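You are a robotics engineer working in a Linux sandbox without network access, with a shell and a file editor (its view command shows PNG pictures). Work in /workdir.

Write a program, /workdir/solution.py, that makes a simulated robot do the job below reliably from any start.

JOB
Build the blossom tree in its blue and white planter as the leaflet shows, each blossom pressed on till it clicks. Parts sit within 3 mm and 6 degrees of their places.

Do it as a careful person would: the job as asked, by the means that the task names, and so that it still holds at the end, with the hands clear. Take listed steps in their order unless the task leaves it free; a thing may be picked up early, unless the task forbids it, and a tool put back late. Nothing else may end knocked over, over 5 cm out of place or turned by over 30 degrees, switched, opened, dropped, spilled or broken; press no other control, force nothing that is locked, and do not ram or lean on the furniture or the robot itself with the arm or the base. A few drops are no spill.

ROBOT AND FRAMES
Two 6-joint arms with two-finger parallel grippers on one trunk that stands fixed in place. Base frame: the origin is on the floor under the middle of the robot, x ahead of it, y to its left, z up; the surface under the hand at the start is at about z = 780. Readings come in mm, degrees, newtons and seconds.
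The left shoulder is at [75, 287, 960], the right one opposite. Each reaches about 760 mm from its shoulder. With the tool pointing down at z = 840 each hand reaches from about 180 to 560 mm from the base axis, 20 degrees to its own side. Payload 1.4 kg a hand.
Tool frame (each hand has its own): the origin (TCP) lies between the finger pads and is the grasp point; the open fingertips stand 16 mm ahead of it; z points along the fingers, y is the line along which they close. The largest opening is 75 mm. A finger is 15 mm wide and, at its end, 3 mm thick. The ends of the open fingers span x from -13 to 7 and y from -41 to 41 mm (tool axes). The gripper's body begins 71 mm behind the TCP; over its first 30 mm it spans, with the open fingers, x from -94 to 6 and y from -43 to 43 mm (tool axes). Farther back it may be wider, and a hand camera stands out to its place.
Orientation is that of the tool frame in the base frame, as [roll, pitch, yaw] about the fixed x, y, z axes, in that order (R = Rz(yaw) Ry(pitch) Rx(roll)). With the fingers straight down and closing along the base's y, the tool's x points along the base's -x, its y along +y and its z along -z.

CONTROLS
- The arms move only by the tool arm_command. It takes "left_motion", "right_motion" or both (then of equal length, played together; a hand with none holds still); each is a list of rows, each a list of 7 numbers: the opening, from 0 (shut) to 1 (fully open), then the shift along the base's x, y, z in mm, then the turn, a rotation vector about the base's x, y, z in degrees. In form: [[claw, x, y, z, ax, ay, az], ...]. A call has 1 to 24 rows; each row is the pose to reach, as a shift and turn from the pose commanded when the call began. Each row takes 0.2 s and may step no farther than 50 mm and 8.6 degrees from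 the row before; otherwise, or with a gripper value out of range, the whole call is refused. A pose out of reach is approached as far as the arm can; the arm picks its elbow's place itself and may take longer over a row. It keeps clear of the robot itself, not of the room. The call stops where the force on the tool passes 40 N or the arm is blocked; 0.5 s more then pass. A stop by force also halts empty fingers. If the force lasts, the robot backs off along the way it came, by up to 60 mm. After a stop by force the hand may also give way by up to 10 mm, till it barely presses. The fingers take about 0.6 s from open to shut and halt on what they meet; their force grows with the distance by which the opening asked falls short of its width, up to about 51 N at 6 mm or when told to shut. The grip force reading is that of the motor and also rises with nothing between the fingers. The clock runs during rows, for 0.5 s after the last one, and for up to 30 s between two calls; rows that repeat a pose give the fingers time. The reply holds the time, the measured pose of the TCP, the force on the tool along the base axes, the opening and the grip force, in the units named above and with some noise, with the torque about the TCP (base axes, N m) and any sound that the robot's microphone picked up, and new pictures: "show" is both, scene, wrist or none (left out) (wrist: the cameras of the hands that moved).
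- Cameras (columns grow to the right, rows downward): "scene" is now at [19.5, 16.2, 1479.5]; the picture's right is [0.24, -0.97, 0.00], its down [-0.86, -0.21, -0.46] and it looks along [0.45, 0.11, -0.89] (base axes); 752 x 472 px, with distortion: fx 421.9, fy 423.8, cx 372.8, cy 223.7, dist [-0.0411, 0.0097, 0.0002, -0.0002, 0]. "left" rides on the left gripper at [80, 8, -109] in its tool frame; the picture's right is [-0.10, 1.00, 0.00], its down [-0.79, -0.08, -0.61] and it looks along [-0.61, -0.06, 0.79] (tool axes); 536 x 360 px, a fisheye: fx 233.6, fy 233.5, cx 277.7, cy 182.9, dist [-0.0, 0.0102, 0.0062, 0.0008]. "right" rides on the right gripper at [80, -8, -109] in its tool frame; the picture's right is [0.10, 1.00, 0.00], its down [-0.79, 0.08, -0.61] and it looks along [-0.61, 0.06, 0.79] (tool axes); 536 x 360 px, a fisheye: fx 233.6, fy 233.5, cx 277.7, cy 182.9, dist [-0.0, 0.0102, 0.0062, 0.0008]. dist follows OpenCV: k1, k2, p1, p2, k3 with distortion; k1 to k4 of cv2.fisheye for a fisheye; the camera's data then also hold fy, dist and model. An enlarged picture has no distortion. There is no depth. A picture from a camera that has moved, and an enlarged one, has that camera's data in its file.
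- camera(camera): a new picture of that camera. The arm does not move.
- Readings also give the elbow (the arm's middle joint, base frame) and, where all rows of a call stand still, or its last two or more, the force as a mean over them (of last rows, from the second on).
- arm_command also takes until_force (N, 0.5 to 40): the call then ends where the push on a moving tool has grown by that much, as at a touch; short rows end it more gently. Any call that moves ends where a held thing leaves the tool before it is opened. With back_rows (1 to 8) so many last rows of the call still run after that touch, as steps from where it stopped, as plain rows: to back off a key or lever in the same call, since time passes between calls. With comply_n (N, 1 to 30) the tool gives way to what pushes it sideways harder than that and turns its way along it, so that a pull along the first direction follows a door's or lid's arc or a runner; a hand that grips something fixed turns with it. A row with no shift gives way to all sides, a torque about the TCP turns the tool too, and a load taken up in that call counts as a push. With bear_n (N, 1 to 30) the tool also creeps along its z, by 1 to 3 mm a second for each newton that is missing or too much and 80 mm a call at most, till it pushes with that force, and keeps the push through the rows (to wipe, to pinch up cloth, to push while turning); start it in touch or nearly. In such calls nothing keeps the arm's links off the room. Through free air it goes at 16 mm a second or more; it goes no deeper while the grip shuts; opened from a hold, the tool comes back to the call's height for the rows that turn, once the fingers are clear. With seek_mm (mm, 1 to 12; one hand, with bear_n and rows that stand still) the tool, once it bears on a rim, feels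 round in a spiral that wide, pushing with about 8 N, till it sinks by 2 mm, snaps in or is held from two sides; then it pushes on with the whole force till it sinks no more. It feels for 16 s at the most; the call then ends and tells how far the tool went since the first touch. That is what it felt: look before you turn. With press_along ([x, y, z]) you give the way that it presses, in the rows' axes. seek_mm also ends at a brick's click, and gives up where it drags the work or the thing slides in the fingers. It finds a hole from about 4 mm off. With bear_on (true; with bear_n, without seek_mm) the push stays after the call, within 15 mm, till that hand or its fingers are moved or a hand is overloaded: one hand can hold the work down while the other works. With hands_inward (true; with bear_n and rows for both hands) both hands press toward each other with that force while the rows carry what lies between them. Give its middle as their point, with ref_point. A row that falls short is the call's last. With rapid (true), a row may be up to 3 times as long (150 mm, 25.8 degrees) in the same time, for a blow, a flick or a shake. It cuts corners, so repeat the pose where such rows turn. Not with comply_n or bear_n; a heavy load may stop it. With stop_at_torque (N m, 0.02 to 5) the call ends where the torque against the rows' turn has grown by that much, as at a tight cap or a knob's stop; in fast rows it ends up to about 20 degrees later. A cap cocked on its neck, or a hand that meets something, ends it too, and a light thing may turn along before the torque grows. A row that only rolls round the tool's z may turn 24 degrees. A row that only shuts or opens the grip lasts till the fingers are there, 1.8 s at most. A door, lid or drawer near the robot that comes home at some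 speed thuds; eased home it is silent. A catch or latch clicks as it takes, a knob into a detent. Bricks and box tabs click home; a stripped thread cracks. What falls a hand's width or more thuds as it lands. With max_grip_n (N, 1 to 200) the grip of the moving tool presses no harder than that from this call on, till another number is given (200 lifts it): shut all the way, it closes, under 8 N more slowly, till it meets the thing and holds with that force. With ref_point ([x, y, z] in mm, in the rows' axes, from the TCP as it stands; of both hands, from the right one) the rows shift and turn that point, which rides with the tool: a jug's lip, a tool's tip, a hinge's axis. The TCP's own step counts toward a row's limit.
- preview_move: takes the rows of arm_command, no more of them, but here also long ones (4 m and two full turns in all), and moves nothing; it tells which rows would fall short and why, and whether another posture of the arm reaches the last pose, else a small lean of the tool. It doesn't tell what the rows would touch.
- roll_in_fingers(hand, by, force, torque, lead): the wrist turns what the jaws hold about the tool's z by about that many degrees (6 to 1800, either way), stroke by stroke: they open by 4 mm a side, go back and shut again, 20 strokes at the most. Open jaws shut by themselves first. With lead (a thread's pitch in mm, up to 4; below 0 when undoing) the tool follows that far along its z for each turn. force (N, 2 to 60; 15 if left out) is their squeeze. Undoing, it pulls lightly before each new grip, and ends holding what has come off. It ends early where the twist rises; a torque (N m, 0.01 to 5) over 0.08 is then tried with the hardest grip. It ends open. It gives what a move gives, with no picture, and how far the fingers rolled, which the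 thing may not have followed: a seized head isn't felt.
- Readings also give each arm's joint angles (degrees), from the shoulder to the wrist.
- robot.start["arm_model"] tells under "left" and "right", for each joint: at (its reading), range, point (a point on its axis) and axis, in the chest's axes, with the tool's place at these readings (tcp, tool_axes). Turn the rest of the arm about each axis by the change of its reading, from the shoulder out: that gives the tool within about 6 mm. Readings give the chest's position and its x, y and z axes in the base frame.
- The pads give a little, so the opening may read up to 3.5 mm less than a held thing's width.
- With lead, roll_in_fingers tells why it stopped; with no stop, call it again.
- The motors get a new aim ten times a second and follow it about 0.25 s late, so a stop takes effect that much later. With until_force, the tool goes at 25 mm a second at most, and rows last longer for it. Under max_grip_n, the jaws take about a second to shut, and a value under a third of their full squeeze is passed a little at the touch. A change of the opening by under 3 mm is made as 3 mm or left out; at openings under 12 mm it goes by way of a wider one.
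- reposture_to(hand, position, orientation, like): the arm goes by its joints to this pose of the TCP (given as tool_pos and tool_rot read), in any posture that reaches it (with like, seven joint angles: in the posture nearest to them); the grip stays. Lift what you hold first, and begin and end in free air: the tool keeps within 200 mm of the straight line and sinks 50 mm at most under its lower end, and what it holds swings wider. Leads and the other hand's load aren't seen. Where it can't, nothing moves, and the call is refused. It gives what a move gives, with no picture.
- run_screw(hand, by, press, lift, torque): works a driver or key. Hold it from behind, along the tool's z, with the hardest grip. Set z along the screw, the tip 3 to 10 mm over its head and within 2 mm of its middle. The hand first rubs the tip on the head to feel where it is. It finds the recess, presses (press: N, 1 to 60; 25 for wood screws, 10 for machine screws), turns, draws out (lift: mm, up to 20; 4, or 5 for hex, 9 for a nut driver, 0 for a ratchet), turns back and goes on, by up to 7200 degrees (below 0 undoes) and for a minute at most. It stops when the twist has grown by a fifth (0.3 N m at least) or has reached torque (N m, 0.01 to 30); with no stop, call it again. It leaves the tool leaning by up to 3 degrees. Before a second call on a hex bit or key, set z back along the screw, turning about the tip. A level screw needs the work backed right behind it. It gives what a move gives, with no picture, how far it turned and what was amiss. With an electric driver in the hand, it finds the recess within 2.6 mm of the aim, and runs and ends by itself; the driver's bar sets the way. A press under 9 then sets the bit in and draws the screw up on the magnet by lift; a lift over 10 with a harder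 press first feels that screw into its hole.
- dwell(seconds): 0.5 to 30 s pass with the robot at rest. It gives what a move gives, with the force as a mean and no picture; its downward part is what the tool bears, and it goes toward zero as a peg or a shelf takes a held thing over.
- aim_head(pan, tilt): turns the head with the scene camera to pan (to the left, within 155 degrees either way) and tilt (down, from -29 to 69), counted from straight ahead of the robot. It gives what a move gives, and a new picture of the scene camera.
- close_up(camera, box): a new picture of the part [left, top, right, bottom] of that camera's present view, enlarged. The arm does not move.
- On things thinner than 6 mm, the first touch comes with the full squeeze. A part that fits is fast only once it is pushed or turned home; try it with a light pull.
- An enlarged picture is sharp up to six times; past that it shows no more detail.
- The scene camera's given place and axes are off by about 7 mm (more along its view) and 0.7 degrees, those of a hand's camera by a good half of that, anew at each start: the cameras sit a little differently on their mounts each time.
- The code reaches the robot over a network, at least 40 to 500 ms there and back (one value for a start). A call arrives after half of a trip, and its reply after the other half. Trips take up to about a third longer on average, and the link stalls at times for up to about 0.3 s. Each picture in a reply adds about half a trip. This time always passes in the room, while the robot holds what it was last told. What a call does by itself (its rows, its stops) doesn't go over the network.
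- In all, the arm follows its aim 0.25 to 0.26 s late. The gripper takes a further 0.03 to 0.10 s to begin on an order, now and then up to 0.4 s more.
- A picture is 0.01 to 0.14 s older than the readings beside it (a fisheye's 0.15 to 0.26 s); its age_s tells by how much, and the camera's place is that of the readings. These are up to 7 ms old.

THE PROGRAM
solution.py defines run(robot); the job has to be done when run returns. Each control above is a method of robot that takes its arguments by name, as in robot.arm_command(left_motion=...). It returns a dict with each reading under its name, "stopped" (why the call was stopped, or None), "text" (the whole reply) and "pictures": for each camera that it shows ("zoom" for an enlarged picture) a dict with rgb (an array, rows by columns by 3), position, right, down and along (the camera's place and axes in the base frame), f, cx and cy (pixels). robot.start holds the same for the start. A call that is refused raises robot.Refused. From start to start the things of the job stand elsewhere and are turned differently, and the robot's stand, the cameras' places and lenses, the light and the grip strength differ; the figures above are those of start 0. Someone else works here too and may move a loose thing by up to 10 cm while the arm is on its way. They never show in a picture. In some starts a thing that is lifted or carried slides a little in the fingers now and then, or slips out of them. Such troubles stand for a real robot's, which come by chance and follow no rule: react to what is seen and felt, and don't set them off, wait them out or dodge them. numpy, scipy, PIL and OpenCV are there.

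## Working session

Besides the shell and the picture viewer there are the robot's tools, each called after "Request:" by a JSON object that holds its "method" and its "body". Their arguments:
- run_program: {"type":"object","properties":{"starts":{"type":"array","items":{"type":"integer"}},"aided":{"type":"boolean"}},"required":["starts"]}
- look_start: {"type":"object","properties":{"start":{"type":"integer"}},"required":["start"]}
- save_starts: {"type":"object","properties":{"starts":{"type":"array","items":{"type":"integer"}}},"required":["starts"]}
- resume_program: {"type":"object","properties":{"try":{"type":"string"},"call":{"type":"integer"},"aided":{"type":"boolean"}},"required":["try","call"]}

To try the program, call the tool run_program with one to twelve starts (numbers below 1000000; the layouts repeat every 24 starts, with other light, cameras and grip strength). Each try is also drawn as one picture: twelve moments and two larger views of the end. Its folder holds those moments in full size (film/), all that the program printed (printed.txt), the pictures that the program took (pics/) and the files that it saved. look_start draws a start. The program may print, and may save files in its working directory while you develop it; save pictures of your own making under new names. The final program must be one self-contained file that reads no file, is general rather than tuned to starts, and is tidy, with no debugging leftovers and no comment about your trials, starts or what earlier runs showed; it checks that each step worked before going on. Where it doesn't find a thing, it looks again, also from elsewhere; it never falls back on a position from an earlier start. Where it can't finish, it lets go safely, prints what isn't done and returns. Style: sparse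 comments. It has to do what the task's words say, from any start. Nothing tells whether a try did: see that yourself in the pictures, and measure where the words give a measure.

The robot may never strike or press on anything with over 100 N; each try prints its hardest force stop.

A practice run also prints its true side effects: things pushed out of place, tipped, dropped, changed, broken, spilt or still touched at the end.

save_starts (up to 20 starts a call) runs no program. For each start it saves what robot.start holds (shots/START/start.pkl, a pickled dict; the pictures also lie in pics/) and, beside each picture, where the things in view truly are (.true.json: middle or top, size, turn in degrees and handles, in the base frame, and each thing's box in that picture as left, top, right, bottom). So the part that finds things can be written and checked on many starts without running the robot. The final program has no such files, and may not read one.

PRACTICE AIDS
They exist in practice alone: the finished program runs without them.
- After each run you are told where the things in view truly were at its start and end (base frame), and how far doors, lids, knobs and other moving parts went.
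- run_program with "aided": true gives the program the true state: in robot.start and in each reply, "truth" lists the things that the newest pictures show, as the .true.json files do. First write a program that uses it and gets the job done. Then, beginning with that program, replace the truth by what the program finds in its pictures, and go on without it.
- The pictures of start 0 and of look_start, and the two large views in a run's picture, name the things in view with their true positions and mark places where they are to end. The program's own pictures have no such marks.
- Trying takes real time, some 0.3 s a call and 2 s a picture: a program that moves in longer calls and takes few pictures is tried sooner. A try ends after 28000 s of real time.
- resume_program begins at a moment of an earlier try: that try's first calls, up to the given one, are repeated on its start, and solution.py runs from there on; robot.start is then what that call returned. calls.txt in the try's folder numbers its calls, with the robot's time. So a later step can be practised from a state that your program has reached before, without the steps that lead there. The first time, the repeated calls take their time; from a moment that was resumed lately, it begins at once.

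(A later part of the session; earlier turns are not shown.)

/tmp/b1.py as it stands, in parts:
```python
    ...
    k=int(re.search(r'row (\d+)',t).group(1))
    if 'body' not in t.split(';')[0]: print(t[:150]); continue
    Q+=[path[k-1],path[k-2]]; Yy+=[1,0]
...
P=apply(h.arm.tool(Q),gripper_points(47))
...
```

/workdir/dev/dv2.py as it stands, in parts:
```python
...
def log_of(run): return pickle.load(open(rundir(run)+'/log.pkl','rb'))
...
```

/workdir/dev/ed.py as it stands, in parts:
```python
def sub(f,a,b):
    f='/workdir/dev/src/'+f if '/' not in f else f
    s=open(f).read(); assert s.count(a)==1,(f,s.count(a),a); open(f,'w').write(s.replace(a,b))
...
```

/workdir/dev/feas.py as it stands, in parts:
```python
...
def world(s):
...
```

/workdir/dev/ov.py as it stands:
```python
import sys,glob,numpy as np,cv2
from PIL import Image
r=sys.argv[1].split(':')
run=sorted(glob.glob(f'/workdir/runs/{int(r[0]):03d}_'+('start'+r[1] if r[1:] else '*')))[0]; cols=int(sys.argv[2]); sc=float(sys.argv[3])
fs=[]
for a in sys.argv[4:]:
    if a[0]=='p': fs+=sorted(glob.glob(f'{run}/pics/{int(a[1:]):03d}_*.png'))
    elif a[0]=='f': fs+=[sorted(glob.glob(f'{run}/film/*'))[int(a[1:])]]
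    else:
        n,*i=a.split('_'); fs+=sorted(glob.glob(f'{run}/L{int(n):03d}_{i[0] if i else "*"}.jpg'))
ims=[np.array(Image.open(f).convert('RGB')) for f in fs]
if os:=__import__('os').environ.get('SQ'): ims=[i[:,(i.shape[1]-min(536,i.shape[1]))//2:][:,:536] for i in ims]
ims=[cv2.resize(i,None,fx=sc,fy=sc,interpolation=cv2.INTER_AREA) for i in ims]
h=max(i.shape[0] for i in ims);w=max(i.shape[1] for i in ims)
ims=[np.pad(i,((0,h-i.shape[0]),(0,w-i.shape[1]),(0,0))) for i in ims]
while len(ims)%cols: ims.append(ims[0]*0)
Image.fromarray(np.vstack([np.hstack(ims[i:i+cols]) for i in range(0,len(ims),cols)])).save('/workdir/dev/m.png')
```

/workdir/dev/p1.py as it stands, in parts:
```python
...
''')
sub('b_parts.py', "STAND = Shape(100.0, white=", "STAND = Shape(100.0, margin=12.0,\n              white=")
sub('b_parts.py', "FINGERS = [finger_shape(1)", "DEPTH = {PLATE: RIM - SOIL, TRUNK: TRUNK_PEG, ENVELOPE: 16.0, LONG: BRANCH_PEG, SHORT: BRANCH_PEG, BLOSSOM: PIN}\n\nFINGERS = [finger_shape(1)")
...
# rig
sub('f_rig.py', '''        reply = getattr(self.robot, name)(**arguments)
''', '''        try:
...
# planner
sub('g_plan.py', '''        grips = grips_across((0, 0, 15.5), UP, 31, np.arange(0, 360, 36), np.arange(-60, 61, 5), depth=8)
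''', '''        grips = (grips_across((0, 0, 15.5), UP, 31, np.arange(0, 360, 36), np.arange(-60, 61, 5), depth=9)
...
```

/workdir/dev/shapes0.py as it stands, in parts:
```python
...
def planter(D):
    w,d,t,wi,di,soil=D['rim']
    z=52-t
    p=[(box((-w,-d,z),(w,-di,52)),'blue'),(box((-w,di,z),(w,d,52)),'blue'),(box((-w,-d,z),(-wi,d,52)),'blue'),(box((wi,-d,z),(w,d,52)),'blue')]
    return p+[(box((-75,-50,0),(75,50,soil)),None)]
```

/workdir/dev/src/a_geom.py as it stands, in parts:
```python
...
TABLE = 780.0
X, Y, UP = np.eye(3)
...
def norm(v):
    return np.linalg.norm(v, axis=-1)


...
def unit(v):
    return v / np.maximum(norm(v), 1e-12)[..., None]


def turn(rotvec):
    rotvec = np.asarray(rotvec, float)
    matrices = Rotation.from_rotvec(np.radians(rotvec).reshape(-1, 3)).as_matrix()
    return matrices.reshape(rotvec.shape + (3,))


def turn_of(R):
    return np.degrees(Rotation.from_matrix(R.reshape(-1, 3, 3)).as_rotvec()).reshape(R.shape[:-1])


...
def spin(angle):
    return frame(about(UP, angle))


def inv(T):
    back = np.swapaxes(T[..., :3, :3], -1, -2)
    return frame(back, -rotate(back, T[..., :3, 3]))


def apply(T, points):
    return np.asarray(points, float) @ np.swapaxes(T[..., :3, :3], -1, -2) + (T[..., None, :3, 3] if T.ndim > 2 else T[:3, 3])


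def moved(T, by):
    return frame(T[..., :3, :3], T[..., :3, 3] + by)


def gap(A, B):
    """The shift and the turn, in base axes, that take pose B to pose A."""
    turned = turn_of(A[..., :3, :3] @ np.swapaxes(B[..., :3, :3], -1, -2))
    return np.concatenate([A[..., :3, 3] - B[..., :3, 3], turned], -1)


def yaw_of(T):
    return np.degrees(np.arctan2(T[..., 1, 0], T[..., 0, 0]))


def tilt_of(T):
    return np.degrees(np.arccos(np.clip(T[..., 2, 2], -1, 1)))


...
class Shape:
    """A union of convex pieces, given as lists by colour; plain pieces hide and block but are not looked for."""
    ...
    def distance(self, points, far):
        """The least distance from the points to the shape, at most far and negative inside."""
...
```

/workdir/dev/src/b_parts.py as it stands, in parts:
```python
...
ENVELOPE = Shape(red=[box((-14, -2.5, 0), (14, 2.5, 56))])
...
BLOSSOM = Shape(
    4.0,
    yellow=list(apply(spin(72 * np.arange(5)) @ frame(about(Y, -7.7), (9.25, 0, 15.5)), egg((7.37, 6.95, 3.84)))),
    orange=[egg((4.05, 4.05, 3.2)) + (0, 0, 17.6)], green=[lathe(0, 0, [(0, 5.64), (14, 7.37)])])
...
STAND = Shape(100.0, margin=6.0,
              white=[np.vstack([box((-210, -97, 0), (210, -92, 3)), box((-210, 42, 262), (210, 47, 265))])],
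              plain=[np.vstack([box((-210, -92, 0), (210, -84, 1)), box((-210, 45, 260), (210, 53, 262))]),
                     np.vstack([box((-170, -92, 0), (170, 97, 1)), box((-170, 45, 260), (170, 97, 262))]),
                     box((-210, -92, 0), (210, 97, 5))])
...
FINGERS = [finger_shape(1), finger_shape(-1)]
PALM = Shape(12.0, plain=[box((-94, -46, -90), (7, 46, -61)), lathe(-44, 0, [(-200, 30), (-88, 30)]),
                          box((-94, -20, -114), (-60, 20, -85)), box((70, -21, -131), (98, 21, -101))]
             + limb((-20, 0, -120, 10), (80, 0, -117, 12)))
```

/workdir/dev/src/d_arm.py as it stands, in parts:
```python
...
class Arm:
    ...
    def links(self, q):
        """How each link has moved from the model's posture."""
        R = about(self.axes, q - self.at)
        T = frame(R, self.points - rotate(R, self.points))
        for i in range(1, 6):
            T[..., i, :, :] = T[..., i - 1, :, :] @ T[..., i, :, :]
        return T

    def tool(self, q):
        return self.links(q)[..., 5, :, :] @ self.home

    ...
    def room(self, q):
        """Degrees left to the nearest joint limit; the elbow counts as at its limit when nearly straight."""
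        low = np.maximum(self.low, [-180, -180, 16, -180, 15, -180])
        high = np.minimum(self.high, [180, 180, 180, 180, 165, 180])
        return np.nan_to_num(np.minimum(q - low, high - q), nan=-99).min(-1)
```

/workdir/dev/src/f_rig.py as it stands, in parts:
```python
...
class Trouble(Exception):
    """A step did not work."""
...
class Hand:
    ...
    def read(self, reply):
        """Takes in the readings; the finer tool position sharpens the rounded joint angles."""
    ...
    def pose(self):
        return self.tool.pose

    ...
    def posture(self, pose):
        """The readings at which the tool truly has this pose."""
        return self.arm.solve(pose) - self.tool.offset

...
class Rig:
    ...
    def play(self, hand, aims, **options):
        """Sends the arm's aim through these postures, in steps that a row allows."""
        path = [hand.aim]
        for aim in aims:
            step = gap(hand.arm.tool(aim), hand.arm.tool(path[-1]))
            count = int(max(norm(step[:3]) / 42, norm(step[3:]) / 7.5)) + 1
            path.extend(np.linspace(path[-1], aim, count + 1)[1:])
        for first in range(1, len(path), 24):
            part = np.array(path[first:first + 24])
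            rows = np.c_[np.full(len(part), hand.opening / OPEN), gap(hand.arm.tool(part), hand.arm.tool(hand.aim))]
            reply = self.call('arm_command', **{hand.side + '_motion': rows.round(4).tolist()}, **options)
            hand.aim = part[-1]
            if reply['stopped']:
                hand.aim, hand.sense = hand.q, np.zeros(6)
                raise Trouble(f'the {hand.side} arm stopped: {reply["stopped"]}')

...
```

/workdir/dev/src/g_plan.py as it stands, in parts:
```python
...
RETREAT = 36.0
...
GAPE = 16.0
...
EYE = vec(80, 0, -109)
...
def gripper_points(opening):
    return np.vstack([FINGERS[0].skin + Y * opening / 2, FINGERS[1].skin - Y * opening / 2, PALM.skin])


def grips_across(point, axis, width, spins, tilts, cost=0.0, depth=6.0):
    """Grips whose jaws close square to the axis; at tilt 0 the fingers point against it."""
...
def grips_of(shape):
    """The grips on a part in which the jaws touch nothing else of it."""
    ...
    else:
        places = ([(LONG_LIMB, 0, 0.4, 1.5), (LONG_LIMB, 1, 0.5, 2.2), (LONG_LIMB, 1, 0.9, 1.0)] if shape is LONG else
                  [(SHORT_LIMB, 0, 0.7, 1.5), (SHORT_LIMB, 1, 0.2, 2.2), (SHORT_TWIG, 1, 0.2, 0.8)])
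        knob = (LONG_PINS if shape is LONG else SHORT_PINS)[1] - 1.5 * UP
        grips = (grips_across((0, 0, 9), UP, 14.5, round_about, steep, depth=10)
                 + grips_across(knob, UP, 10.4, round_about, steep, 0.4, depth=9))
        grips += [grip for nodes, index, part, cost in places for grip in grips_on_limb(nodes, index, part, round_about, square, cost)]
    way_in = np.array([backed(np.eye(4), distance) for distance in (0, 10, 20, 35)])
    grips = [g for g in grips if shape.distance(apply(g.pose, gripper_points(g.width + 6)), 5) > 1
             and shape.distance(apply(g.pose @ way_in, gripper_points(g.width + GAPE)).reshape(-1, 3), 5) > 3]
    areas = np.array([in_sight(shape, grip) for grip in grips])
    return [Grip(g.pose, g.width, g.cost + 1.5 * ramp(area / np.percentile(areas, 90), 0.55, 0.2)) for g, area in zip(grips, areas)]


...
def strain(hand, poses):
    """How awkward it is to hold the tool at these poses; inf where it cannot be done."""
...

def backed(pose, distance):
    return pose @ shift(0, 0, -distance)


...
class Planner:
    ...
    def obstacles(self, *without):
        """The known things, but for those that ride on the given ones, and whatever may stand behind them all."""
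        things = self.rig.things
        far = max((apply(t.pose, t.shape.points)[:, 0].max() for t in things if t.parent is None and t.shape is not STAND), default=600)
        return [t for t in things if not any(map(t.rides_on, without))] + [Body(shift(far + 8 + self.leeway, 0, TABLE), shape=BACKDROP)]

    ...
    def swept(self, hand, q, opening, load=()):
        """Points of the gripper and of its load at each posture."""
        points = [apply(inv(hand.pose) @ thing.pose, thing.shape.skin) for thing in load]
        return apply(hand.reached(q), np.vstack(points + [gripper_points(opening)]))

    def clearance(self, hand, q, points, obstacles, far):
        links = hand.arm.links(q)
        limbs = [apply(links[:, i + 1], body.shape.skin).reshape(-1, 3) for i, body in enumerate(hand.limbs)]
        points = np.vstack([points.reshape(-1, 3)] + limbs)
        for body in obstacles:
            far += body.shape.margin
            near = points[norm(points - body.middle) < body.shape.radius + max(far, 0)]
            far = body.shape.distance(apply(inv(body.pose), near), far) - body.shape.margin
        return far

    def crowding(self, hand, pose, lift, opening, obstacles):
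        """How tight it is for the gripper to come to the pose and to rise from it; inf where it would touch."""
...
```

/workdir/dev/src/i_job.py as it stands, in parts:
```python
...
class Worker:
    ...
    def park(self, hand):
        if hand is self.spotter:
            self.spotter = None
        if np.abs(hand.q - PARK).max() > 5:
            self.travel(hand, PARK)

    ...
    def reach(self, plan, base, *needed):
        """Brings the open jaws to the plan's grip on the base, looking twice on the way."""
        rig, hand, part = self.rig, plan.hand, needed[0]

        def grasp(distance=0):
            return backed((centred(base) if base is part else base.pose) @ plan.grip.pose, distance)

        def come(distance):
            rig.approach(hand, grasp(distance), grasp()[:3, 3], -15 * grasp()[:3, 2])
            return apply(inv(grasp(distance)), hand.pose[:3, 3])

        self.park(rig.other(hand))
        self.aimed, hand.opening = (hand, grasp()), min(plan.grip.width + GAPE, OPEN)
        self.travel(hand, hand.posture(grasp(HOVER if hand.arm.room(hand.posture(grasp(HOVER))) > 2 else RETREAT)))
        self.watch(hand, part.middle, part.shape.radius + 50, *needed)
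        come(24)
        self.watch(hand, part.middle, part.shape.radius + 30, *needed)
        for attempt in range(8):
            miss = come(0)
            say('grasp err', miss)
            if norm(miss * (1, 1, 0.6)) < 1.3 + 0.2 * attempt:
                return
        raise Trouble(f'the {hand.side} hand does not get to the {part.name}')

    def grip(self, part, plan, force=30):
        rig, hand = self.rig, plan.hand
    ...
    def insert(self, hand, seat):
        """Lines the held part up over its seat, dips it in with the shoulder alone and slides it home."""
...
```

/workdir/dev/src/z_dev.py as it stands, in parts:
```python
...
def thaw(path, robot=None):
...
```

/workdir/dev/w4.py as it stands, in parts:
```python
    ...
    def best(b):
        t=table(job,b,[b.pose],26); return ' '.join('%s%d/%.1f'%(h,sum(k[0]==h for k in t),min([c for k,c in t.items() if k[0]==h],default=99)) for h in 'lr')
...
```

```bash
cd /workdir/dev; cat > /tmp/b2.py <<'EOF'
exec(open('/tmp/b1.py').read().split("res=[]")[0].replace("print(t[:150]); ",""))
G=gripper_points(47); camp=G[:,0]>10
def col(r,z):
    e=np.stack([norm(P[...,:2]-(75,287))-r,P[...,2]-z],-1); return (norm(np.maximum(e,0))+np.minimum(e.max(-1),0)).min(1)
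def dd(x,z0,z1,sel):
    e=np.stack([P[:,sel,0]-x,np.maximum(P[:,sel,2]-z1,z0-P[:,sel,2])],-1)
    return (norm(np.maximum(e,0))+np.minimum(e.max(-1),0)).min(1)
C=col(50,1000); near=C<60
print('near col',np.sort(C[near&(Yy==1)]).round(),np.sort(C[Yy==0])[:30].round())
for z0 in (700,800,840,860,875):
  for z1 in (885,893):
    A,B=dd(155,z0,z1,~camp),dd(155,z0,z1,camp); best=[]
    for ma in range(0,40,3):
        for mb in range(-30,30,3):
            f=(A<ma)|(B<mb); best.append(((f!=Yy)[~near].sum(),(~f&(Yy==1))[~near].sum(),ma,mb))
    print(z0,z1,[tuple(map(int,b)) for b in sorted(best)[:3]], [tuple(map(int,b)) for b in sorted(best,key=lambda b:(b[1],b[0]))[:2]])
EOF
python3 /tmp/b2.py
```

```text
885 [array([159.,  12., 885.]), array([ 158., -425.,  885.]), array([-76., 421., 885.]), array([-41.,   3., 885.])]
893 [array([157.,  12., 893.]), array([ 156., -419.,  893.]), array([-75., 415., 893.]), array([-40.,   3., 893.])]
900 [array([156.,  12., 900.]), array([ 154., -414.,  900.]), array([-74., 410., 900.]), array([-40.,   3., 900.])]
3426 186
near col [-35. -24. -23. -22. -21. -20. -18. -15. -14. -13. -13. -13. -12. -12. -12. -11. -10.  -9.  -8.  -8.  -7.  -6.  -6.  -5.  -4.  -3.  -2.  -2.  -2.  -1.   1.   1.   1.
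   2.   3.   4.   4.   5.   5.   5.   5.   5.   6.   7.   7.   7.   8.  12.  12.  13.  13.  13.  14.  16.  17.  18.  24.  24.  26.  27.  29.  29.  31.  31.  31.  35.
  36.  36.  36.  37.  37.  38.  39.  42.  42.  45.  46.  48.  48.  49.  51.  52.  54.  55.  56.  57.  58.  58.] [-21. -17. -15. -12. -12. -10.  -8.  -6.  -6.  -6.  -6.  -5.  -4.  -3.  -1.  -1.  -1.  -0.  -0.   1.   1.   1.   2.   3.   5.   6.   6.   6.   7.   7.]
700 885 [(59, 26, 3, -30), (61, 35, 0, -30), (62, 18, 6, -30)] [(113, 0, 18, 6), (115, 0, 18, 9)]
700 893 [(69, 31, 0, -30), (70, 23, 3, -30), (70, 31, 0, -27)] [(131, 0, 18, 6), (136, 0, 18, 9)]
800 885 [(59, 26, 3, -30), (61, 35, 0, -30), (62, 26, 3, -27)] [(113, 0, 18, 6), (115, 0, 18, 9)]
800 893 [(69, 31, 0, -30), (70, 23, 3, -30), (70, 31, 0, -27)] [(131, 0, 18, 6), (136, 0, 18, 9)]
840 885 [(66, 34, 3, -30), (66, 34, 3, -27), (66, 34, 3, -24)] [(174, 0, 30, 12), (176, 0, 30, 15)]
840 893 [(70, 37, 0, -30), (70, 37, 0, -27), (72, 30, 3, -30)] [(203, 0, 30, 12), (208, 0, 30, 15)]
860 885 [(69, 37, 3, -30), (69, 37, 3, -27), (69, 37, 3, -24)] [(193, 1, 30, 27), (210, 1, 33, 27)]
860 893 [(72, 39, 0, -30), (72, 39, 0, -27), (72, 39, 0, -24)] [(223, 1, 30, 27), (240, 1, 33, 27)]
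875 885 [(72, 22, 9, -30), (72, 22, 9, -27), (72, 22, 9, -24)] [(210, 2, 36, 12), (211, 2, 36, 15)]
875 893 [(74, 41, 0, -30), (74, 41, 0, -27), (74, 41, 0, -24)] [(232, 2, 36, 12), (236, 2, 36, 15)]
```

```bash
cd /workdir/dev; tail -42 ../runs/030_start19/dev.txt | head -22 | sed -e 's/  */ /g' | cut -c1-200; cat > /tmp/r1.py <<'EOF'
import sys; sys.path.insert(0,'/workdir/dev')
from dv2 import *
class R:
    Refused=KeyError
    def arm_command(s,**k):
        rows=np.array(k.get('right_motion') or k['left_motion']); Rm=turn(rows[:,4:])
        print(np.c_[norm(np.diff(rows[:,1:4],axis=0)),norm(np.diff(rows[:,4:],axis=0)),norm(turn_of(Rm[1:]@Rm[:-1].transpose(0,2,1)))][:8].T.round(1)); raise SystemExit
os.chdir('/tmp')
job,_=thaw('/workdir/runs/030_start19/C555.pk',R())
h=job.rig.hands[1]; print(h.q,h.aim,job.rig.hands[0].q)
L=log_of('30:19'); print([(e['n'],e['call'],e.get('right_joint angles')) for e in L[548:556]])
job.park(h)
EOF
python3 /tmp/r1.py
```

```text
[537] grasp err [ -34.78 -33.37 -154.62]
[538] HEARD right hand out of reach, approached as far as the arm can: row 23 (row 23: the arm would meet the robot's body; short by 7.0 mm and 1.0 degrees)
[539] HEARD right hand out of reach, approached as far as the arm can: row 2 (row 2: the arm would meet the robot's body; short by 4.0 mm and 0.0 degrees)
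[539] grasp err [ -37.12 -35.85 -165.48]
[540] HEARD right hand out of reach, approached as far as the arm can: row 24 (row 24: the arm would meet the robot's body; short by 7.0 mm and 1.0 degrees)
[541] HEARD right hand out of reach, approached as far as the arm can: row 1 (row 1: the arm would meet the robot's body; short by 3.0 mm and 0.0 degrees)
[541] grasp err [ -38.27 -38.1 -175.53]
[543] HEARD right hand out of reach, approached as far as the arm can: row 2 (row 2: the arm would meet the robot's body; short by 5.0 mm and 1.0 degrees)
[543] grasp err [ -40.27 -39.14 -182.89]
[545] HEARD right hand out of reach, approached as far as the arm can: row 4 (row 4: the arm would meet the robot's body; short by 6.0 mm and 1.0 degrees)
[545] grasp err [ -40.2 -41.21 -186.03]
[547] HEARD right hand out of reach, approached as far as the arm can: row 3 (row 3: the arm would meet the robot's body; short by 4.0 mm and 1.0 degrees)
[547] grasp err [ -39.48 -42.45 -190.67]
[549] HEARD right hand out of reach, approached as far as the arm can: row 8 (row 8: the arm would meet the robot's body; short by 4.0 mm and 1.0 degrees)
[549] grasp err [ -38.51 -43.85 -194.65]
[549] TROUBLE the right hand does not get to the blossom
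[550] HEARD right hand out of reach, approached as far as the arm can: row 5 (row 5: joint 4, 5 at its end (1 is at the shoulder); short by 20.0 mm and 4.0 degrees)
[551] CHECKPOINT 551
[551] PLAN blossom right 0.4 31 [ 3.11 4.28 23.05] [-0.22 -0.31 -0.92] goal
[552] HEARD right hand out of reach, approached as far as the arm can: row 10 (row 10: the arm would meet the robot's body; short by 4.0 mm and 1.0 degrees)
[553] HEARD right hand out of reach, approached as far as the arm can: row 1 (row 1: joint 4 at its end (1 is at the shoulder); short by 7.0 mm and 4.0 degrees)
[554] HEARD right hand out of reach, approached as far as the arm can: row 1 (row 1: joint 4 at its end (1 is at the shoulder); short by 11.0 mm and 5.0 degrees)
[-68.66 -61.75 100.87  86.87  21.04 -54.78] [ 26.25   0.34 129.49  49.66 112.81  87.95] [-19.72 -19.96  99.63  50.01  90.01   0.4 ]
[(549, 'arm_command', [-18.7, -53.3, 0.0, 143.6, 39.2, 58.6, -13.1]), (550, 'arm_command', [-67.3, -36.8, 0.0, 113.8, 78.3, 3.8, -49.7]), (551, 'reposture_to', [-67.2, -36.3, 0.0, 113.6, 80.3, 3.8, -52.1]), (552, 'arm_command', [-64.4, -63.7, 0.0, 103.7, 79.0, 22.5, -48.2]), (553, 'arm_command', [-69.6, -61.6, 0.0, 100.7, 86.5, 21.4, -54.6]), (554, 'arm_command', [-68.7, -61.7, 0.0, 100.8, 86.8, 21.1, -54.8]), (555, 'close_up', None)]
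[[31.4 33.1 33.9 33.8 33.1 31.7 30.  28.1]
 [ 7.2  7.4  7.8  8.4  9.1  9.9 10.8 11.7]
 [ 7.2  7.4  7.8  8.4  9.   9.8 10.6 11.4]]
```

```bash
cd /workdir/dev; cat > /tmp/e4.py <<'EOF'
import sys; sys.path.insert(0,'/workdir/dev')
from ed import *
sub('f_rig.py', """            step = gap(hand.arm.tool(aim), hand.arm.tool(path[-1]))
            count = int(max(norm(step[:3]) / 42, norm(step[3:]) / 7.5)) + 1
""", """            probes = hand.arm.tool(np.linspace(path[-1], aim, 9))
            steps = 8 * gap(probes[1:], probes[:-1])
            count = int(max(norm(steps[:, :3]).max() / 44, norm(steps[:, 3:]).max() / 7.5)) + 1
""")
sub('f_rig.py', """            if reply['stopped']:
                hand.aim, hand.sense = hand.q, np.zeros(6)
                raise Trouble(f'the {hand.side} arm stopped: {reply["stopped"]}')""", """            if reply['stopped'] or 'out of reach' in reply['text']:
                hand.aim, hand.sense = hand.q, np.zeros(6)
                raise Trouble(f'the {hand.side} arm stopped: {reply["stopped"] or "out of reach"}')""")
sub('b_parts.py', "PALM = Shape(12.0,", "PALM = Shape(8.0,")
sub('g_plan.py', """def backed(pose, distance):""", '''def off_robot(points):
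    """The least distance from the points to the deck that carries the arms, and to the shoulders on it."""
    x, y, z = points.reshape(-1, 3).T
    deck = np.hypot(np.maximum(x - 155, 0), np.maximum(z - 885, 0))
    shoulder = norm(np.c_[x - 75, np.abs(y) - 287, np.maximum(z - 1000, 0)]) - 60
    return min(deck.min(), shoulder.min())


def backed(pose, distance):''')
sub('g_plan.py', """        links = hand.arm.links(q)
        limbs =""", """        links, far = hand.arm.links(q), min(far, off_robot(points) - 12)
        limbs =""")
sub('g_plan.py', """    grips = [g for g in grips if shape.distance(apply(g.pose, gripper_points(g.width + 6)), 5) > 1
""", """    grips = [g for g in grips if PALM.distance(apply(inv(g.pose), shape.skin), 5) > 1
             and shape.distance(apply(g.pose, gripper_points(g.width + 6)), 5) > 1
""")
sub('i_job.py', """            if norm(miss * (1, 1, 0.6)) < 1.3 + 0.2 * attempt:
                return
""", """            if norm(miss * (1, 1, 0.6)) < 1.3 + 0.2 * attempt:
                return
            if attempt and norm(miss) > 6:
                break
""")
EOF
python3 /tmp/e4.py; cat > /tmp/r1.py <<'EOF'
import sys; sys.path.insert(0,'/workdir/dev')
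from dv2 import *
os.chdir('/tmp')
job,_=thaw('/workdir/runs/030_start0/C508.pk'); P=job.planner; rig=job.rig
print([t.name for t in job.lost]); b=[b for b in job.blossoms if b not in job.clicked][0]
print(b.pose.round(2), tilt_of(b.pose), len(PALM.skin))
h=rig.hands[1]; G=grips_of(BLOSSOM); at=b.pose@np.array([g.pose for g in G]); st=strain(h,at); o=P.obstacles(b); S=[t for t in o if t.shape is STAND]; print(S[0].pose[:3,3],yaw_of(S[0].pose))
for i in np.nonzero(np.isfinite(st))[0]:
    q=h.posture(at[i:i+1]); pts=P.swept(h,q,G[i].width+GAPE)
    if pts[...,2].min()>TABLE-2: print(i,'w%d tilt%.0f s%.1f low%.1f palm%.0f robot%.0f stand%.0f'%(G[i].width,180-tilt_of(at[i]),st[i],pts[...,2].min()-TABLE,pts[0,-len(PALM.skin):,2].min()-TABLE,off_robot(pts),P.clearance(h,q,pts,S,50)),P.crowding(h,at[i],25,G[i].width+GAPE,o))
EOF
python3 /tmp/r1.py; grep -n "FOUND\|look" ../runs/030_start0/dev.txt | sed -n '1,3p;/^\S*\[5[01]/p' | head; SQ=1 python3 ov.py 30:0 2 1 f11
```

```text
[]
[[   0.43   -0.88   -0.19  328.84]
 [   0.46    0.4    -0.79 -296.35]
 [   0.78    0.25    0.58  785.45]
 [   0.      0.      0.      1.  ]] 54.678502223373584 1226
[ 332.21 -557.78  780.  ] -94.0
84 w31 tilt20 s1.1 low6.5 palm77 robot97 stand-10 inf
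85 w31 tilt13 s0.8 low7.1 palm81 robot95 stand-17 inf
86 w31 tilt5 s0.5 low7.3 palm83 robot93 stand-25 inf
87 w31 tilt2 s0.6 low7.5 palm81 robot91 stand-33 inf
88 w31 tilt10 s0.7 low7.8 palm68 robot89 stand-41 inf
89 w31 tilt17 s0.8 low8.3 palm54 robot88 stand-51 inf
90 w31 tilt25 s0.9 low8.8 palm40 robot87 stand-58 inf
91 w31 tilt32 s1.1 low6.7 palm25 robot86 stand-54 inf
230 w31 tilt47 s1.8 low5.1 palm16 robot108 stand-46 inf
231 w31 tilt40 s1.1 low5.6 palm35 robot109 stand-45 inf
232 w31 tilt32 s0.7 low5.8 palm54 robot111 stand-39 inf
233 w31 tilt25 s0.3 low6.2 palm73 robot113 stand-31 inf
234 w31 tilt17 s0.3 low6.7 palm79 robot115 stand-25 inf
235 w31 tilt10 s0.3 low7.2 palm82 robot117 stand-20 inf
236 w31 tilt2 s0.4 low7.3 palm84 robot119 stand-15 inf
237 w31 tilt5 s0.5 low7.6 palm76 robot121 stand-11 inf
238 w31 tilt13 s0.6 low8.0 palm62 robot123 stand-10 inf
239 w31 tilt20 s0.8 low8.5 palm48 robot125 stand-9 inf
240 w31 tilt28 s0.9 low9.0 palm33 robot127 stand-7 inf
241 w31 tilt35 s1.0 low0.9 palm18 robot129 stand11 1.2175036480339076
298 w32 tilt16 s1.1 low1.4 palm69 robot97 stand-35 inf
299 w32 tilt17 s0.7 low1.9 palm57 robot86 stand-50 inf
300 w32 tilt27 s0.9 low2.8 palm30 robot77 stand-54 inf
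310 w32 tilt26 s0.5 low0.6 palm63 robot84 stand-10 inf
311 w32 tilt16 s0.4 low1.4 palm69 robot88 stand-15 inf
312 w32 tilt17 s0.5 low1.9 palm57 robot93 stand-33 inf
313 w32 tilt27 s0.8 low2.8 palm30 robot98 stand-51 inf
368 w32 tilt41 s1.0 low-0.2 palm33 robot95 stand-45 inf
369 w32 tilt27 s0.3 low0.5 palm62 robot111 stand-29 inf
370 w32 tilt17 s0.3 low1.3 palm69 robot127 stand-27 inf
371 w32 tilt16 s0.4 low1.8 palm60 robot142 stand-24 inf
372 w32 tilt26 s0.6 low2.7 palm33 robot145 stand-10 inf
381 w32 tilt41 s2.0 low-0.2 palm33 robot86 stand-56 inf
382 w32 tilt27 s0.4 low0.5 palm62 robot90 stand-37 inf
383 w32 tilt17 s0.4 low1.3 palm69 robot95 stand-14 inf
384 w32 tilt16 s0.5 low1.8 palm60 robot100 stand-2 inf
385 w32 tilt26 s0.8 low2.7 palm33 robot104 stand6 1.097194680903353
1:[3] look1 0.0s finger:0.74 finger:0.41
2:[6] look2 0.0s finger:0.64 finger:0.73
4:[7] FOUND leaflet leafl(-3,-3,-0|0,0/0)
47:[50] look26 0.3s planter:0.89(0.3,0.0) moss plate:0.99(0.1,0.1) blossom:0.81(0.2,0.1)
345:[500] look144 0.4s planter:0.99(0.0,0.0) moss plate:0.94(0.1,0.0) trunk:0.98(0.0,0.2) long branch:0.94(0.0,0.0) blossom:1.00(0.0,0.0) blossom:1.00(0.0,0.1) blossom:0.99(0.3,0.2) short branch:0.00(0.0,0.0)
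351:[508] look145 0.5s planter:0.98(0.0,0.0) moss plate:0.91(0.1,0.1) trunk:0.97(0.2,0.1) long branch:0.95(0.1,0.0) blossom:0.97(0.1,0.0) blossom:0.78(0.0,0.1) blossom:1.00(0.1,0.1) blossom:0.96(2.0,1.3) finger:0.59 finger:0.93 short branch:0.78(0.1,0.2) blossom:0.96(0.1,0.1)
```

```bash
cd /workdir/dev; cat > /tmp/r2.py <<'EOF'
import sys; sys.path.insert(0,'/workdir/dev')
from dv2 import *
os.chdir('/tmp')
job,_=thaw('/workdir/runs/030_start5/C219.pk'); P=job.planner; rig=job.rig
step=job.steps[2]; b=step.parts[0]; K=job.racked[0]; print(gap(K.local,job.steps[1].goals[0].local))
o=P.obstacles(b); G=grips_of(ENVELOPE); print(len(G))
for h in rig.hands:
  for seat in step.goals:
    at=seat.pose@np.array([g.pose for g in G]); st=strain(h,at)+strain(h,moved(at,34*UP)); src=b.pose@np.array([g.pose for g in G]); s0=strain(h,src)+strain(h,moved(src,34*UP))
    for i in np.nonzero(np.isfinite(st))[0]:
        q=h.posture(np.array([at[i], backed(at[i], 15), backed(at[i], RETREAT), moved(at[i], 34 * UP)])); pts=P.swept(h,q,G[i].width+GAPE)
        c={t.name or 'x':P.clearance(h,q,pts,[t],20) for t in o}; m=min(c,key=c.get)
        if c[m]>-6: print(h.side[0],i,'w%d g%.1f tilt%.0f s%.1f s0 %.1f'%(G[i].width,G[i].cost,180-tilt_of(at[i]),st[i],s0[i]),m,round(c[m],1),'src %.1f'%P.crowding(h,src[i],34,G[i].width+GAPE,o))
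EOF
python3 /tmp/r2.py; sed -n '/\[231\]/,/\[245\] TROUBLE/p' ../runs/030_start5/dev.txt | sed -e 's/  */ /g' | cut -c1-200
```

```text
[ 0.14 -0.01 -0.07 -0.21  0.02 -0.37]
128
l 2 w5 g0.7 tilt50 s3.2 s0 inf trunk -2.1 src 0.5
l 3 w5 g0.7 tilt40 s2.1 s0 4.2 trunk -5.2 src 0.2
l 22 w5 g0.8 tilt0 s2.2 s0 0.9 trunk -4.9 src 0.0
l 23 w5 g1.1 tilt10 s1.9 s0 1.2 trunk -5.5 src 0.0
l 24 w5 g1.2 tilt20 s2.0 s0 1.6 trunk 0.6 src 0.0
l 25 w5 g1.4 tilt30 s2.3 s0 2.3 trunk 1.4 src 0.1
l 59 w28 g0.1 tilt70 s2.2 s0 inf trunk -5.0 src nan
l 60 w28 g0.1 tilt65 s2.1 s0 inf trunk -5.5 src nan
l 61 w28 g0.1 tilt60 s2.1 s0 inf trunk -5.9 src nan
l 62 w28 g0.1 tilt55 s2.1 s0 inf trunk -5.6 src nan
l 63 w28 g0.1 tilt50 s1.8 s0 inf trunk -5.6 src nan
l 64 w28 g0.1 tilt45 s1.5 s0 inf trunk -5.8 src nan
l 65 w28 g0.1 tilt40 s1.1 s0 inf trunk -5.3 src nan
l 66 w28 g0.1 tilt35 s0.8 s0 inf trunk -5.3 src 0.0
l 67 w28 g0.1 tilt30 s0.5 s0 inf trunk -5.2 src 0.0
l 68 w28 g0.1 tilt25 s0.1 s0 inf trunk -5.1 src 0.0
l 70 w28 g0.1 tilt15 s0.2 s0 inf trunk -4.8 src 0.0
l 71 w28 g0.1 tilt10 s0.6 s0 inf trunk -2.6 src 0.0
l 111 w28 g2.0 tilt75 s2.2 s0 inf moss plate -4.6 src nan
l 112 w28 g2.0 tilt70 s2.2 s0 inf trunk -4.5 src nan
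l 113 w28 g2.0 tilt65 s2.1 s0 inf trunk -5.2 src nan
l 114 w28 g2.0 tilt60 s2.1 s0 inf trunk -4.4 src nan
l 115 w28 g2.0 tilt55 s2.1 s0 inf trunk -5.3 src nan
l 116 w28 g2.0 tilt50 s1.8 s0 inf trunk -5.0 src nan
l 7 w5 g0.8 tilt0 s2.2 s0 1.0 trunk -4.9 src 0.0
l 8 w5 g1.1 tilt10 s1.9 s0 1.3 trunk -5.5 src 0.0
l 9 w5 g1.2 tilt20 s2.0 s0 1.7 trunk 0.6 src 0.0
l 10 w5 g1.4 tilt30 s2.3 s0 2.1 trunk 1.4 src 0.0
l 17 w5 g0.7 tilt50 s3.2 s0 4.6 trunk -2.1 src 0.0
l 18 w5 g0.7 tilt40 s2.1 s0 2.5 trunk -5.2 src 0.0
l 30 w28 g0.1 tilt70 s2.2 s0 3.1 trunk -5.0 src 0.3
l 31 w28 g0.1 tilt65 s2.1 s0 2.6 trunk -5.5 src 0.2
l 32 w28 g0.1 tilt60 s2.1 s0 2.1 trunk -5.9 src 0.2
l 33 w28 g0.1 tilt55 s2.1 s0 2.0 trunk -5.6 src 0.1
l 34 w28 g0.1 tilt50 s1.8 s0 1.8 trunk -5.6 src 0.0
l 35 w28 g0.1 tilt45 s1.5 s0 1.5 trunk -5.8 src 0.0
l 36 w28 g0.1 tilt40 s1.1 s0 1.1 trunk -5.3 src 0.0
l 37 w28 g0.1 tilt35 s0.8 s0 0.8 trunk -5.3 src 0.0
l 38 w28 g0.1 tilt30 s0.5 s0 0.5 trunk -5.2 src 0.0
l 39 w28 g0.1 tilt25 s0.1 s0 0.1 trunk -5.1 src 0.0
l 41 w28 g0.1 tilt15 s0.2 s0 0.2 trunk -4.8 src 0.0
l 42 w28 g0.1 tilt10 s0.6 s0 0.3 trunk -2.6 src 0.0
l 91 w28 g2.0 tilt75 s2.2 s0 3.8 moss plate -4.6 src inf
l 92 w28 g2.0 tilt70 s2.2 s0 3.3 trunk -4.5 src 0.3
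l 93 w28 g2.0 tilt65 s2.1 s0 2.8 trunk -5.2 src 0.3
l 94 w28 g2.0 tilt60 s2.1 s0 2.2 trunk -4.4 src 0.2
l 95 w28 g2.0 tilt55 s2.1 s0 2.0 trunk -5.3 src 0.1
l 96 w28 g2.0 tilt50 s1.8 s0 1.8 trunk -5.0 src 0.0
r 20 w5 g0.8 tilt20 s0.5 s0 inf trunk -5.8 src nan
r 46 w28 g0.1 tilt10 s3.4 s0 inf trunk -4.7 src nan
r 47 w28 g0.6 tilt15 s3.3 s0 inf trunk -5.4 src nan
r 48 w28 g0.8 tilt20 s3.3 s0 inf trunk -5.2 src nan
r 49 w28 g1.3 tilt25 s3.4 s0 inf trunk -4.9 src nan
r 50 w28 g1.5 tilt30 s3.6 s0 inf trunk -5.8 src nan
r 51 w28 g1.6 tilt35 s3.7 s0 inf trunk -5.3 src nan
r 52 w28 g1.4 tilt40 s3.8 s0 inf trunk -5.1 src nan
r 53 w28 g1.2 tilt45 s3.9 s0 inf moss plate -5.1 src nan
r 59 w28 g0.1 tilt70 s5.0 s0 inf trunk -5.0 src nan
r 60 w28 g0.1 tilt65 s4.2 s0 inf trunk -5.5 src nan
r 61 w28 g0.1 tilt60 s3.4 s0 inf trunk -6.0 src nan
r 62 w28 g0.1 tilt55 s3.2 s0 inf trunk -5.6 src nan
r 63 w28 g0.1 tilt50 s2.8 s0 inf trunk -5.6 src nan
r 64 w28 g0.1 tilt45 s2.3 s0 inf trunk -5.8 src nan
r 65 w28 g0.1 tilt40 s1.8 s0 inf trunk -5.3 src nan
r 66 w28 g0.1 tilt35 s1.3 s0 inf trunk -5.3 src nan
r 67 w28 g0.1 tilt30 s1.0 s0 inf trunk -5.2 src nan
r 68 w28 g0.1 tilt25 s1.6 s0 inf trunk -5.1 src nan
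r 98 w28 g2.9 tilt45 s3.8 s0 inf moss plate -5.7 src nan
r 111 w28 g2.0 tilt75 s5.9 s0 inf moss plate -4.6 src nan
r 112 w28 g2.0 tilt70 s5.1 s0 inf trunk -4.5 src nan
r 113 w28 g2.0 tilt65 s4.3 s0 inf trunk -5.2 src nan
r 114 w28 g2.0 tilt60 s3.4 s0 inf trunk -4.4 src nan
r 115 w28 g2.0 tilt55 s3.2 s0 inf trunk -5.3 src nan
r 116 w28 g2.0 tilt50 s2.8 s0 inf trunk -5.1 src nan
r 5 w5 g0.8 tilt20 s0.5 s0 inf trunk -5.8 src nan
r 30 w28 g0.1 tilt70 s5.0 s0 inf trunk -5.0 src nan
r 31 w28 g0.1 tilt65 s4.2 s0 inf trunk -5.5 src nan
r 32 w28 g0.1 tilt60 s3.4 s0 inf trunk -6.0 src nan
r 33 w28 g0.1 tilt55 s3.2 s0 inf trunk -5.6 src nan
r 34 w28 g0.1 tilt50 s2.8 s0 inf trunk -5.6 src nan
r 35 w28 g0.1 tilt45 s2.3 s0 inf trunk -5.8 src nan
r 36 w28 g0.1 tilt40 s1.8 s0 inf trunk -5.3 src nan
r 37 w28 g0.1 tilt35 s1.3 s0 inf trunk -5.3 src nan
r 38 w28 g0.1 tilt30 s1.0 s0 inf trunk -5.2 src nan
r 39 w28 g0.1 tilt25 s1.6 s0 inf trunk -5.1 src nan
r 75 w28 g0.1 tilt10 s3.4 s0 inf trunk -4.7 src nan
r 76 w28 g0.6 tilt15 s3.3 s0 inf trunk -5.4 src nan
r 77 w28 g0.8 tilt20 s3.3 s0 inf trunk -5.2 src nan
r 78 w28 g1.3 tilt25 s3.4 s0 inf trunk -4.9 src nan
r 79 w28 g1.5 tilt30 s3.6 s0 inf trunk -5.8 src nan
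r 80 w28 g1.6 tilt35 s3.7 s0 inf trunk -5.3 src nan
r 81 w28 g1.4 tilt40 s3.8 s0 inf trunk -5.1 src nan
r 82 w28 g1.2 tilt45 s3.9 s0 inf moss plate -5.1 src nan
r 91 w28 g2.0 tilt75 s5.9 s0 inf moss plate -4.6 src nan
r 92 w28 g2.0 tilt70 s5.1 s0 inf trunk -4.5 src nan
r 93 w28 g2.0 tilt65 s4.3 s0 inf trunk -5.2 src nan
r 94 w28 g2.0 tilt60 s3.4 s0 inf trunk -4.4 src nan
r 95 w28 g2.0 tilt55 s3.2 s0 inf trunk -5.3 src nan
r 96 w28 g2.0 tilt50 s2.8 s0 inf trunk -5.1 src nan
r 118 w28 g2.9 tilt45 s3.8 s0 inf moss plate -5.7 src nan
[231] lifted 34.0 2.1 27.3 burden 0.3
[233] look77 0.1s envelope:1.00(0.6,1.2)
[236] look78 0.1s planter:1.00(0.3,0.0) envelope:0.98(1.2,0.4) blossom:0.92(0.3,0.1)
[240] look79 0.2s planter:1.00(0.2,0.1) trunk:1.00(0.3,0.0) envelope:0.00(1.1,0.3) blossom:0.83(0.2,0.2) finger:0.63 finger:0.83
[240] look80 0.2s planter:1.00(0.2,0.1) trunk:1.00(0.3,0.0) envelope:0.00(1.1,0.3) blossom:0.83(0.2,0.2) finger:0.63 finger:0.83
[240] look81 0.1s planter:1.00(0.2,0.1) trunk:1.00(0.3,0.0) envelope:0.62(4.9,5.4) blossom:0.79(0.3,0.1) finger:0.63 finger:0.83
[240] look82 0.1s planter:1.00(0.1,0.1) trunk:1.00(0.3,0.0) envelope:0.58(4.3,2.9) blossom:0.77(0.2,0.1) finger:0.63 finger:0.83
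[240] TROUBLE the envelope is not where it was expected
[242] CHECKPOINT 242
[245] look83 0.0s envelope:1.00(3.4,5.4)
[245] look84 0.0s envelope:1.00(3.1,3.8)
[245] look85 0.0s envelope:1.00(4.2,5.1)
[245] FOUND envelope envel(4,-3,1|-0,89/90)
[245] TROUBLE there is no way to grip the envelope
```

```bash
cd /workdir/dev; cat > /tmp/r3.py <<'EOF'
import sys; sys.path.insert(0,'/workdir/dev')
from feas import *
for s in (5,10,12,15):
  job=world(s); P=job.planner; rig=job.rig
  for st in job.steps[:2]: st.parts[0].parent,st.parts[0].local=job.planter,st.goals[0].local
  step=job.steps[2]; b=step.parts[0]; o=P.obstacles(b); print('==',s,job.planter.pose[:2,3],yaw_of(job.planter.pose))
  G=[]
  for x in (-9,0,9):
     for g,t in zip(grips_across((x,0,50),UP,5,[90,270],np.arange(-100,101,10),depth=10),list(range(-100,101,10))*2): g.tag='w5 x%d t%d'%(x,t); G.append(g)
  for z,d in ((49,9),(52,13)):
     for g,t in zip(grips_across((0,0,z),UP,28,[0,180],np.arange(-70,71,5),depth=d),list(range(-70,71,5))*2): g.tag='w28 z%d t%d'%(z,t); G.append(g)
  res=[]
  for h in rig.hands:
    seat=step.goals[0]
    at=seat.pose@np.array([g.pose for g in G]); room=np.minimum(h.arm.room(h.posture(at)),h.arm.room(h.posture(moved(at,26*UP)))); 
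    src=np.maximum(*[np.minimum(h.arm.room(h.posture(p)),h.arm.room(h.posture(moved(p,30*UP)))) for p in [b.pose@spin(a)@np.array([g.pose for g in G]) for a in (0,180)]])
    for i in np.nonzero(room>2)[0]:
        q=h.posture(np.array([at[i], backed(at[i], 15), moved(at[i], 26 * UP)])); pts=P.swept(h,q,G[i].width+8)
        c=P.clearance(h,q,pts,o,20)
        if c>0: res.append((min(c,(room[i]-2)),'%s %s cam%+.1f c%.1f room%.0f src%.0f'%(h.side[0],G[i].tag,(at[i][:3,:3]@unit(EYE))[2],c,room[i],src[i])))
  for r in sorted(res)[::-1][:9]: print('  ',r[1])
EOF
python3 /tmp/r3.py
```

```text
== 5 [412.  16.] 73.0
   l w5 x9 t30 cam+1.0 c6.2 room23 src22
   l w5 x9 t-50 cam+0.1 c5.2 room23 src6
   l w5 x9 t20 cam+1.0 c5.1 room21 src24
   l w28 z52 t-5 cam+0.8 c4.1 room8 src27
   l w28 z49 t-5 cam+0.8 c3.8 room10 src28
   l w5 x0 t30 cam+1.0 c2.6 room24 src23
   l w5 x9 t10 cam+0.9 c2.4 room18 src25
   l w5 x0 t20 cam+1.0 c1.5 room21 src25
   l w5 x9 t-40 cam+0.2 c1.0 room22 src14
== 10 [445.  62.] 94.0
   l w5 x9 t-60 cam-0.1 c6.9 room17 src6
   l w5 x9 t40 cam+1.0 c6.8 room15 src18
   l w5 x9 t30 cam+1.0 c6.1 room13 src20
   l w5 x0 t50 cam+1.0 c5.4 room15 src16
   l w5 x9 t-50 cam+0.1 c5.2 room27 src13
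   l w5 x9 t20 cam+1.0 c5.1 room11 src21
   l w28 z52 t-5 cam+0.8 c4.1 room12 src19
   l w5 x0 t-60 cam-0.1 c3.9 room17 src8
   l w5 x0 t40 cam+1.0 c3.9 room14 src19
== 12 [399. -81.] 96.00000000000001
   l w5 x9 t-80 cam-0.4 c8.2 room18 src-4
   l w5 x9 t-70 cam-0.3 c7.7 room23 src6
   l w5 x9 t-60 cam-0.1 c6.9 room30 src16
   l w5 x0 t-80 cam-0.4 c6.4 room19 src-4
   l w5 x0 t-70 cam-0.3 c5.2 room24 src6
   l w5 x9 t-50 cam+0.1 c5.2 room38 src27
   r w28 z52 t-5 cam+0.8 c4.1 room14 src-99
   l w5 x0 t-60 cam-0.1 c3.9 room31 src17
   r w28 z49 t-5 cam+0.8 c3.8 room15 src-99
== 15 [483. 108.] 88.0
   l w5 x9 t-60 cam-0.1 c6.9 room15 src-99
   l w5 x9 t40 cam+1.0 c6.8 room24 src-1
   l w5 x9 t30 cam+1.0 c6.1 room22 src2
   l w5 x0 t50 cam+1.0 c5.4 room25 src-3
   l w5 x9 t-50 cam+0.1 c5.2 room23 src-7
   l w5 x9 t20 cam+1.0 c5.1 room20 src3
   l w5 x0 t-60 cam-0.1 c4.0 room15 src-14
   l w5 x0 t40 cam+1.0 c3.9 room25 src1
   l w5 x0 t30 cam+1.0 c2.6 room23 src3
```

```bash
cd /workdir/dev; cat > /tmp/r4.py <<'EOF'
import sys; sys.path.insert(0,'/workdir/dev')
from feas import *
job=world(15); P=job.planner; rig=job.rig; b=job.steps[2].parts[0]; h=rig.hands[0]; print(b.pose[:3,3],yaw_of(b.pose),h.arm.low,h.arm.high)
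for t in (0,10,20,30,40,-20,-30,-40,-50):
  for g in grips_across((9,0,50),UP,5,[90,270],[t],depth=10):
    for a in (0,180):
      p=b.pose@spin(a)@g.pose; q=h.posture(np.array([p,moved(p,20*UP),backed(p,36)]))
      if h.arm.room(q[0])>0: print(t,a,'cam %.1f'%(p[:3,:3]@unit(EYE))[2],p[:3,2],q[0].round(),h.arm.room(q).round())
EOF
python3 /tmp/r4.py
```

```text
[555.74 277.27 818.  ] -86.0 [-148.  -88.    2.  -88.    2. -118.] [173. 118. 175.  88. 178. 118.]
0 0 cam 0.8 [ 0.  0. -1.] [-1. 57. 43. 80. 90. 93.] [ 8.  3. -3.]
0 180 cam 0.8 [ 0.  0. -1.] [  6.  61.  36.  83.  90. -80.] [  5.  -2. -99.]
0 0 cam 0.8 [ 0.  0. -1.] [  8.  63.  32.  85.  90. -78.] [  3. -99. -99.]
0 180 cam 0.8 [ 0.  0. -1.] [-3. 57. 44. 79. 90. 91.] [ 9.  3. -2.]
10 0 cam 0.9 [ 0.01 -0.17 -0.98] [-5. 57. 46. 77. 80. 89.] [11.  6.  1.]
10 180 cam 0.9 [ 0.01 -0.17 -0.98] [-7. 57. 45. 78. 80. 87.] [10.  5. -0.]
20 0 cam 1.0 [ 0.02 -0.34 -0.94] [-8. 58. 47. 76. 70. 86.] [12.  7.  2.]
20 180 cam 1.0 [ 0.02 -0.34 -0.94] [-10.  59.  45.  78.  70.  84.] [10.  5. -0.]
30 0 cam 1.0 [ 0.03 -0.5  -0.87] [-11.  60.  47.  76.  60.  82.] [12.  7.  2.]
30 180 cam 1.0 [ 0.03 -0.5  -0.87] [-13.  62.  44.  79.  60.  80.] [ 9.  4. -2.]
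40 0 cam 1.0 [ 0.04 -0.64 -0.77] [-13.  64.  45.  78.  51.  78.] [10.  6. -2.]
40 180 cam 1.0 [ 0.04 -0.64 -0.77] [-15.  67.  40.  82.  51.  76.] [ 6.  2. -9.]
-20 180 cam 0.6 [ 0.02 -0.34 -0.94] [ -1.  57.  43.  79.  70. -87.] [ 9.  3. -2.]
-20 0 cam 0.6 [ 0.02 -0.34 -0.94] [  1.  57.  43.  78.  70. -84.] [10.  4. -1.]
-20 180 cam 0.6 [-0.02  0.34 -0.94] [  4.  61.  34.  87. 110.  98.] [  1.  -7. -99.]
-30 180 cam 0.4 [ 0.03 -0.5  -0.87] [ -4.  57.  44.  79.  60. -90.] [ 9.  3. -3.]
-30 0 cam 0.4 [ 0.03 -0.5  -0.87] [ -2.  56.  45.  77.  60. -88.] [11.  5. -0.]
-40 180 cam 0.2 [ 0.04 -0.64 -0.77] [ -8.  59.  43.  81.  50. -95.] [ 7.  2. -6.]
-40 0 cam 0.2 [ 0.04 -0.64 -0.77] [ -6.  58.  46.  78.  50. -92.] [10.  5. -2.]
-50 180 cam 0.1 [ 0.05 -0.76 -0.64] [ -11.   63.   39.   86.   40. -101.] [  2.  -3. -99.]
-50 0 cam 0.1 [ 0.05 -0.76 -0.64] [ -9.  61.  44.  81.  40. -98.] [ 7.  2. -7.]
```

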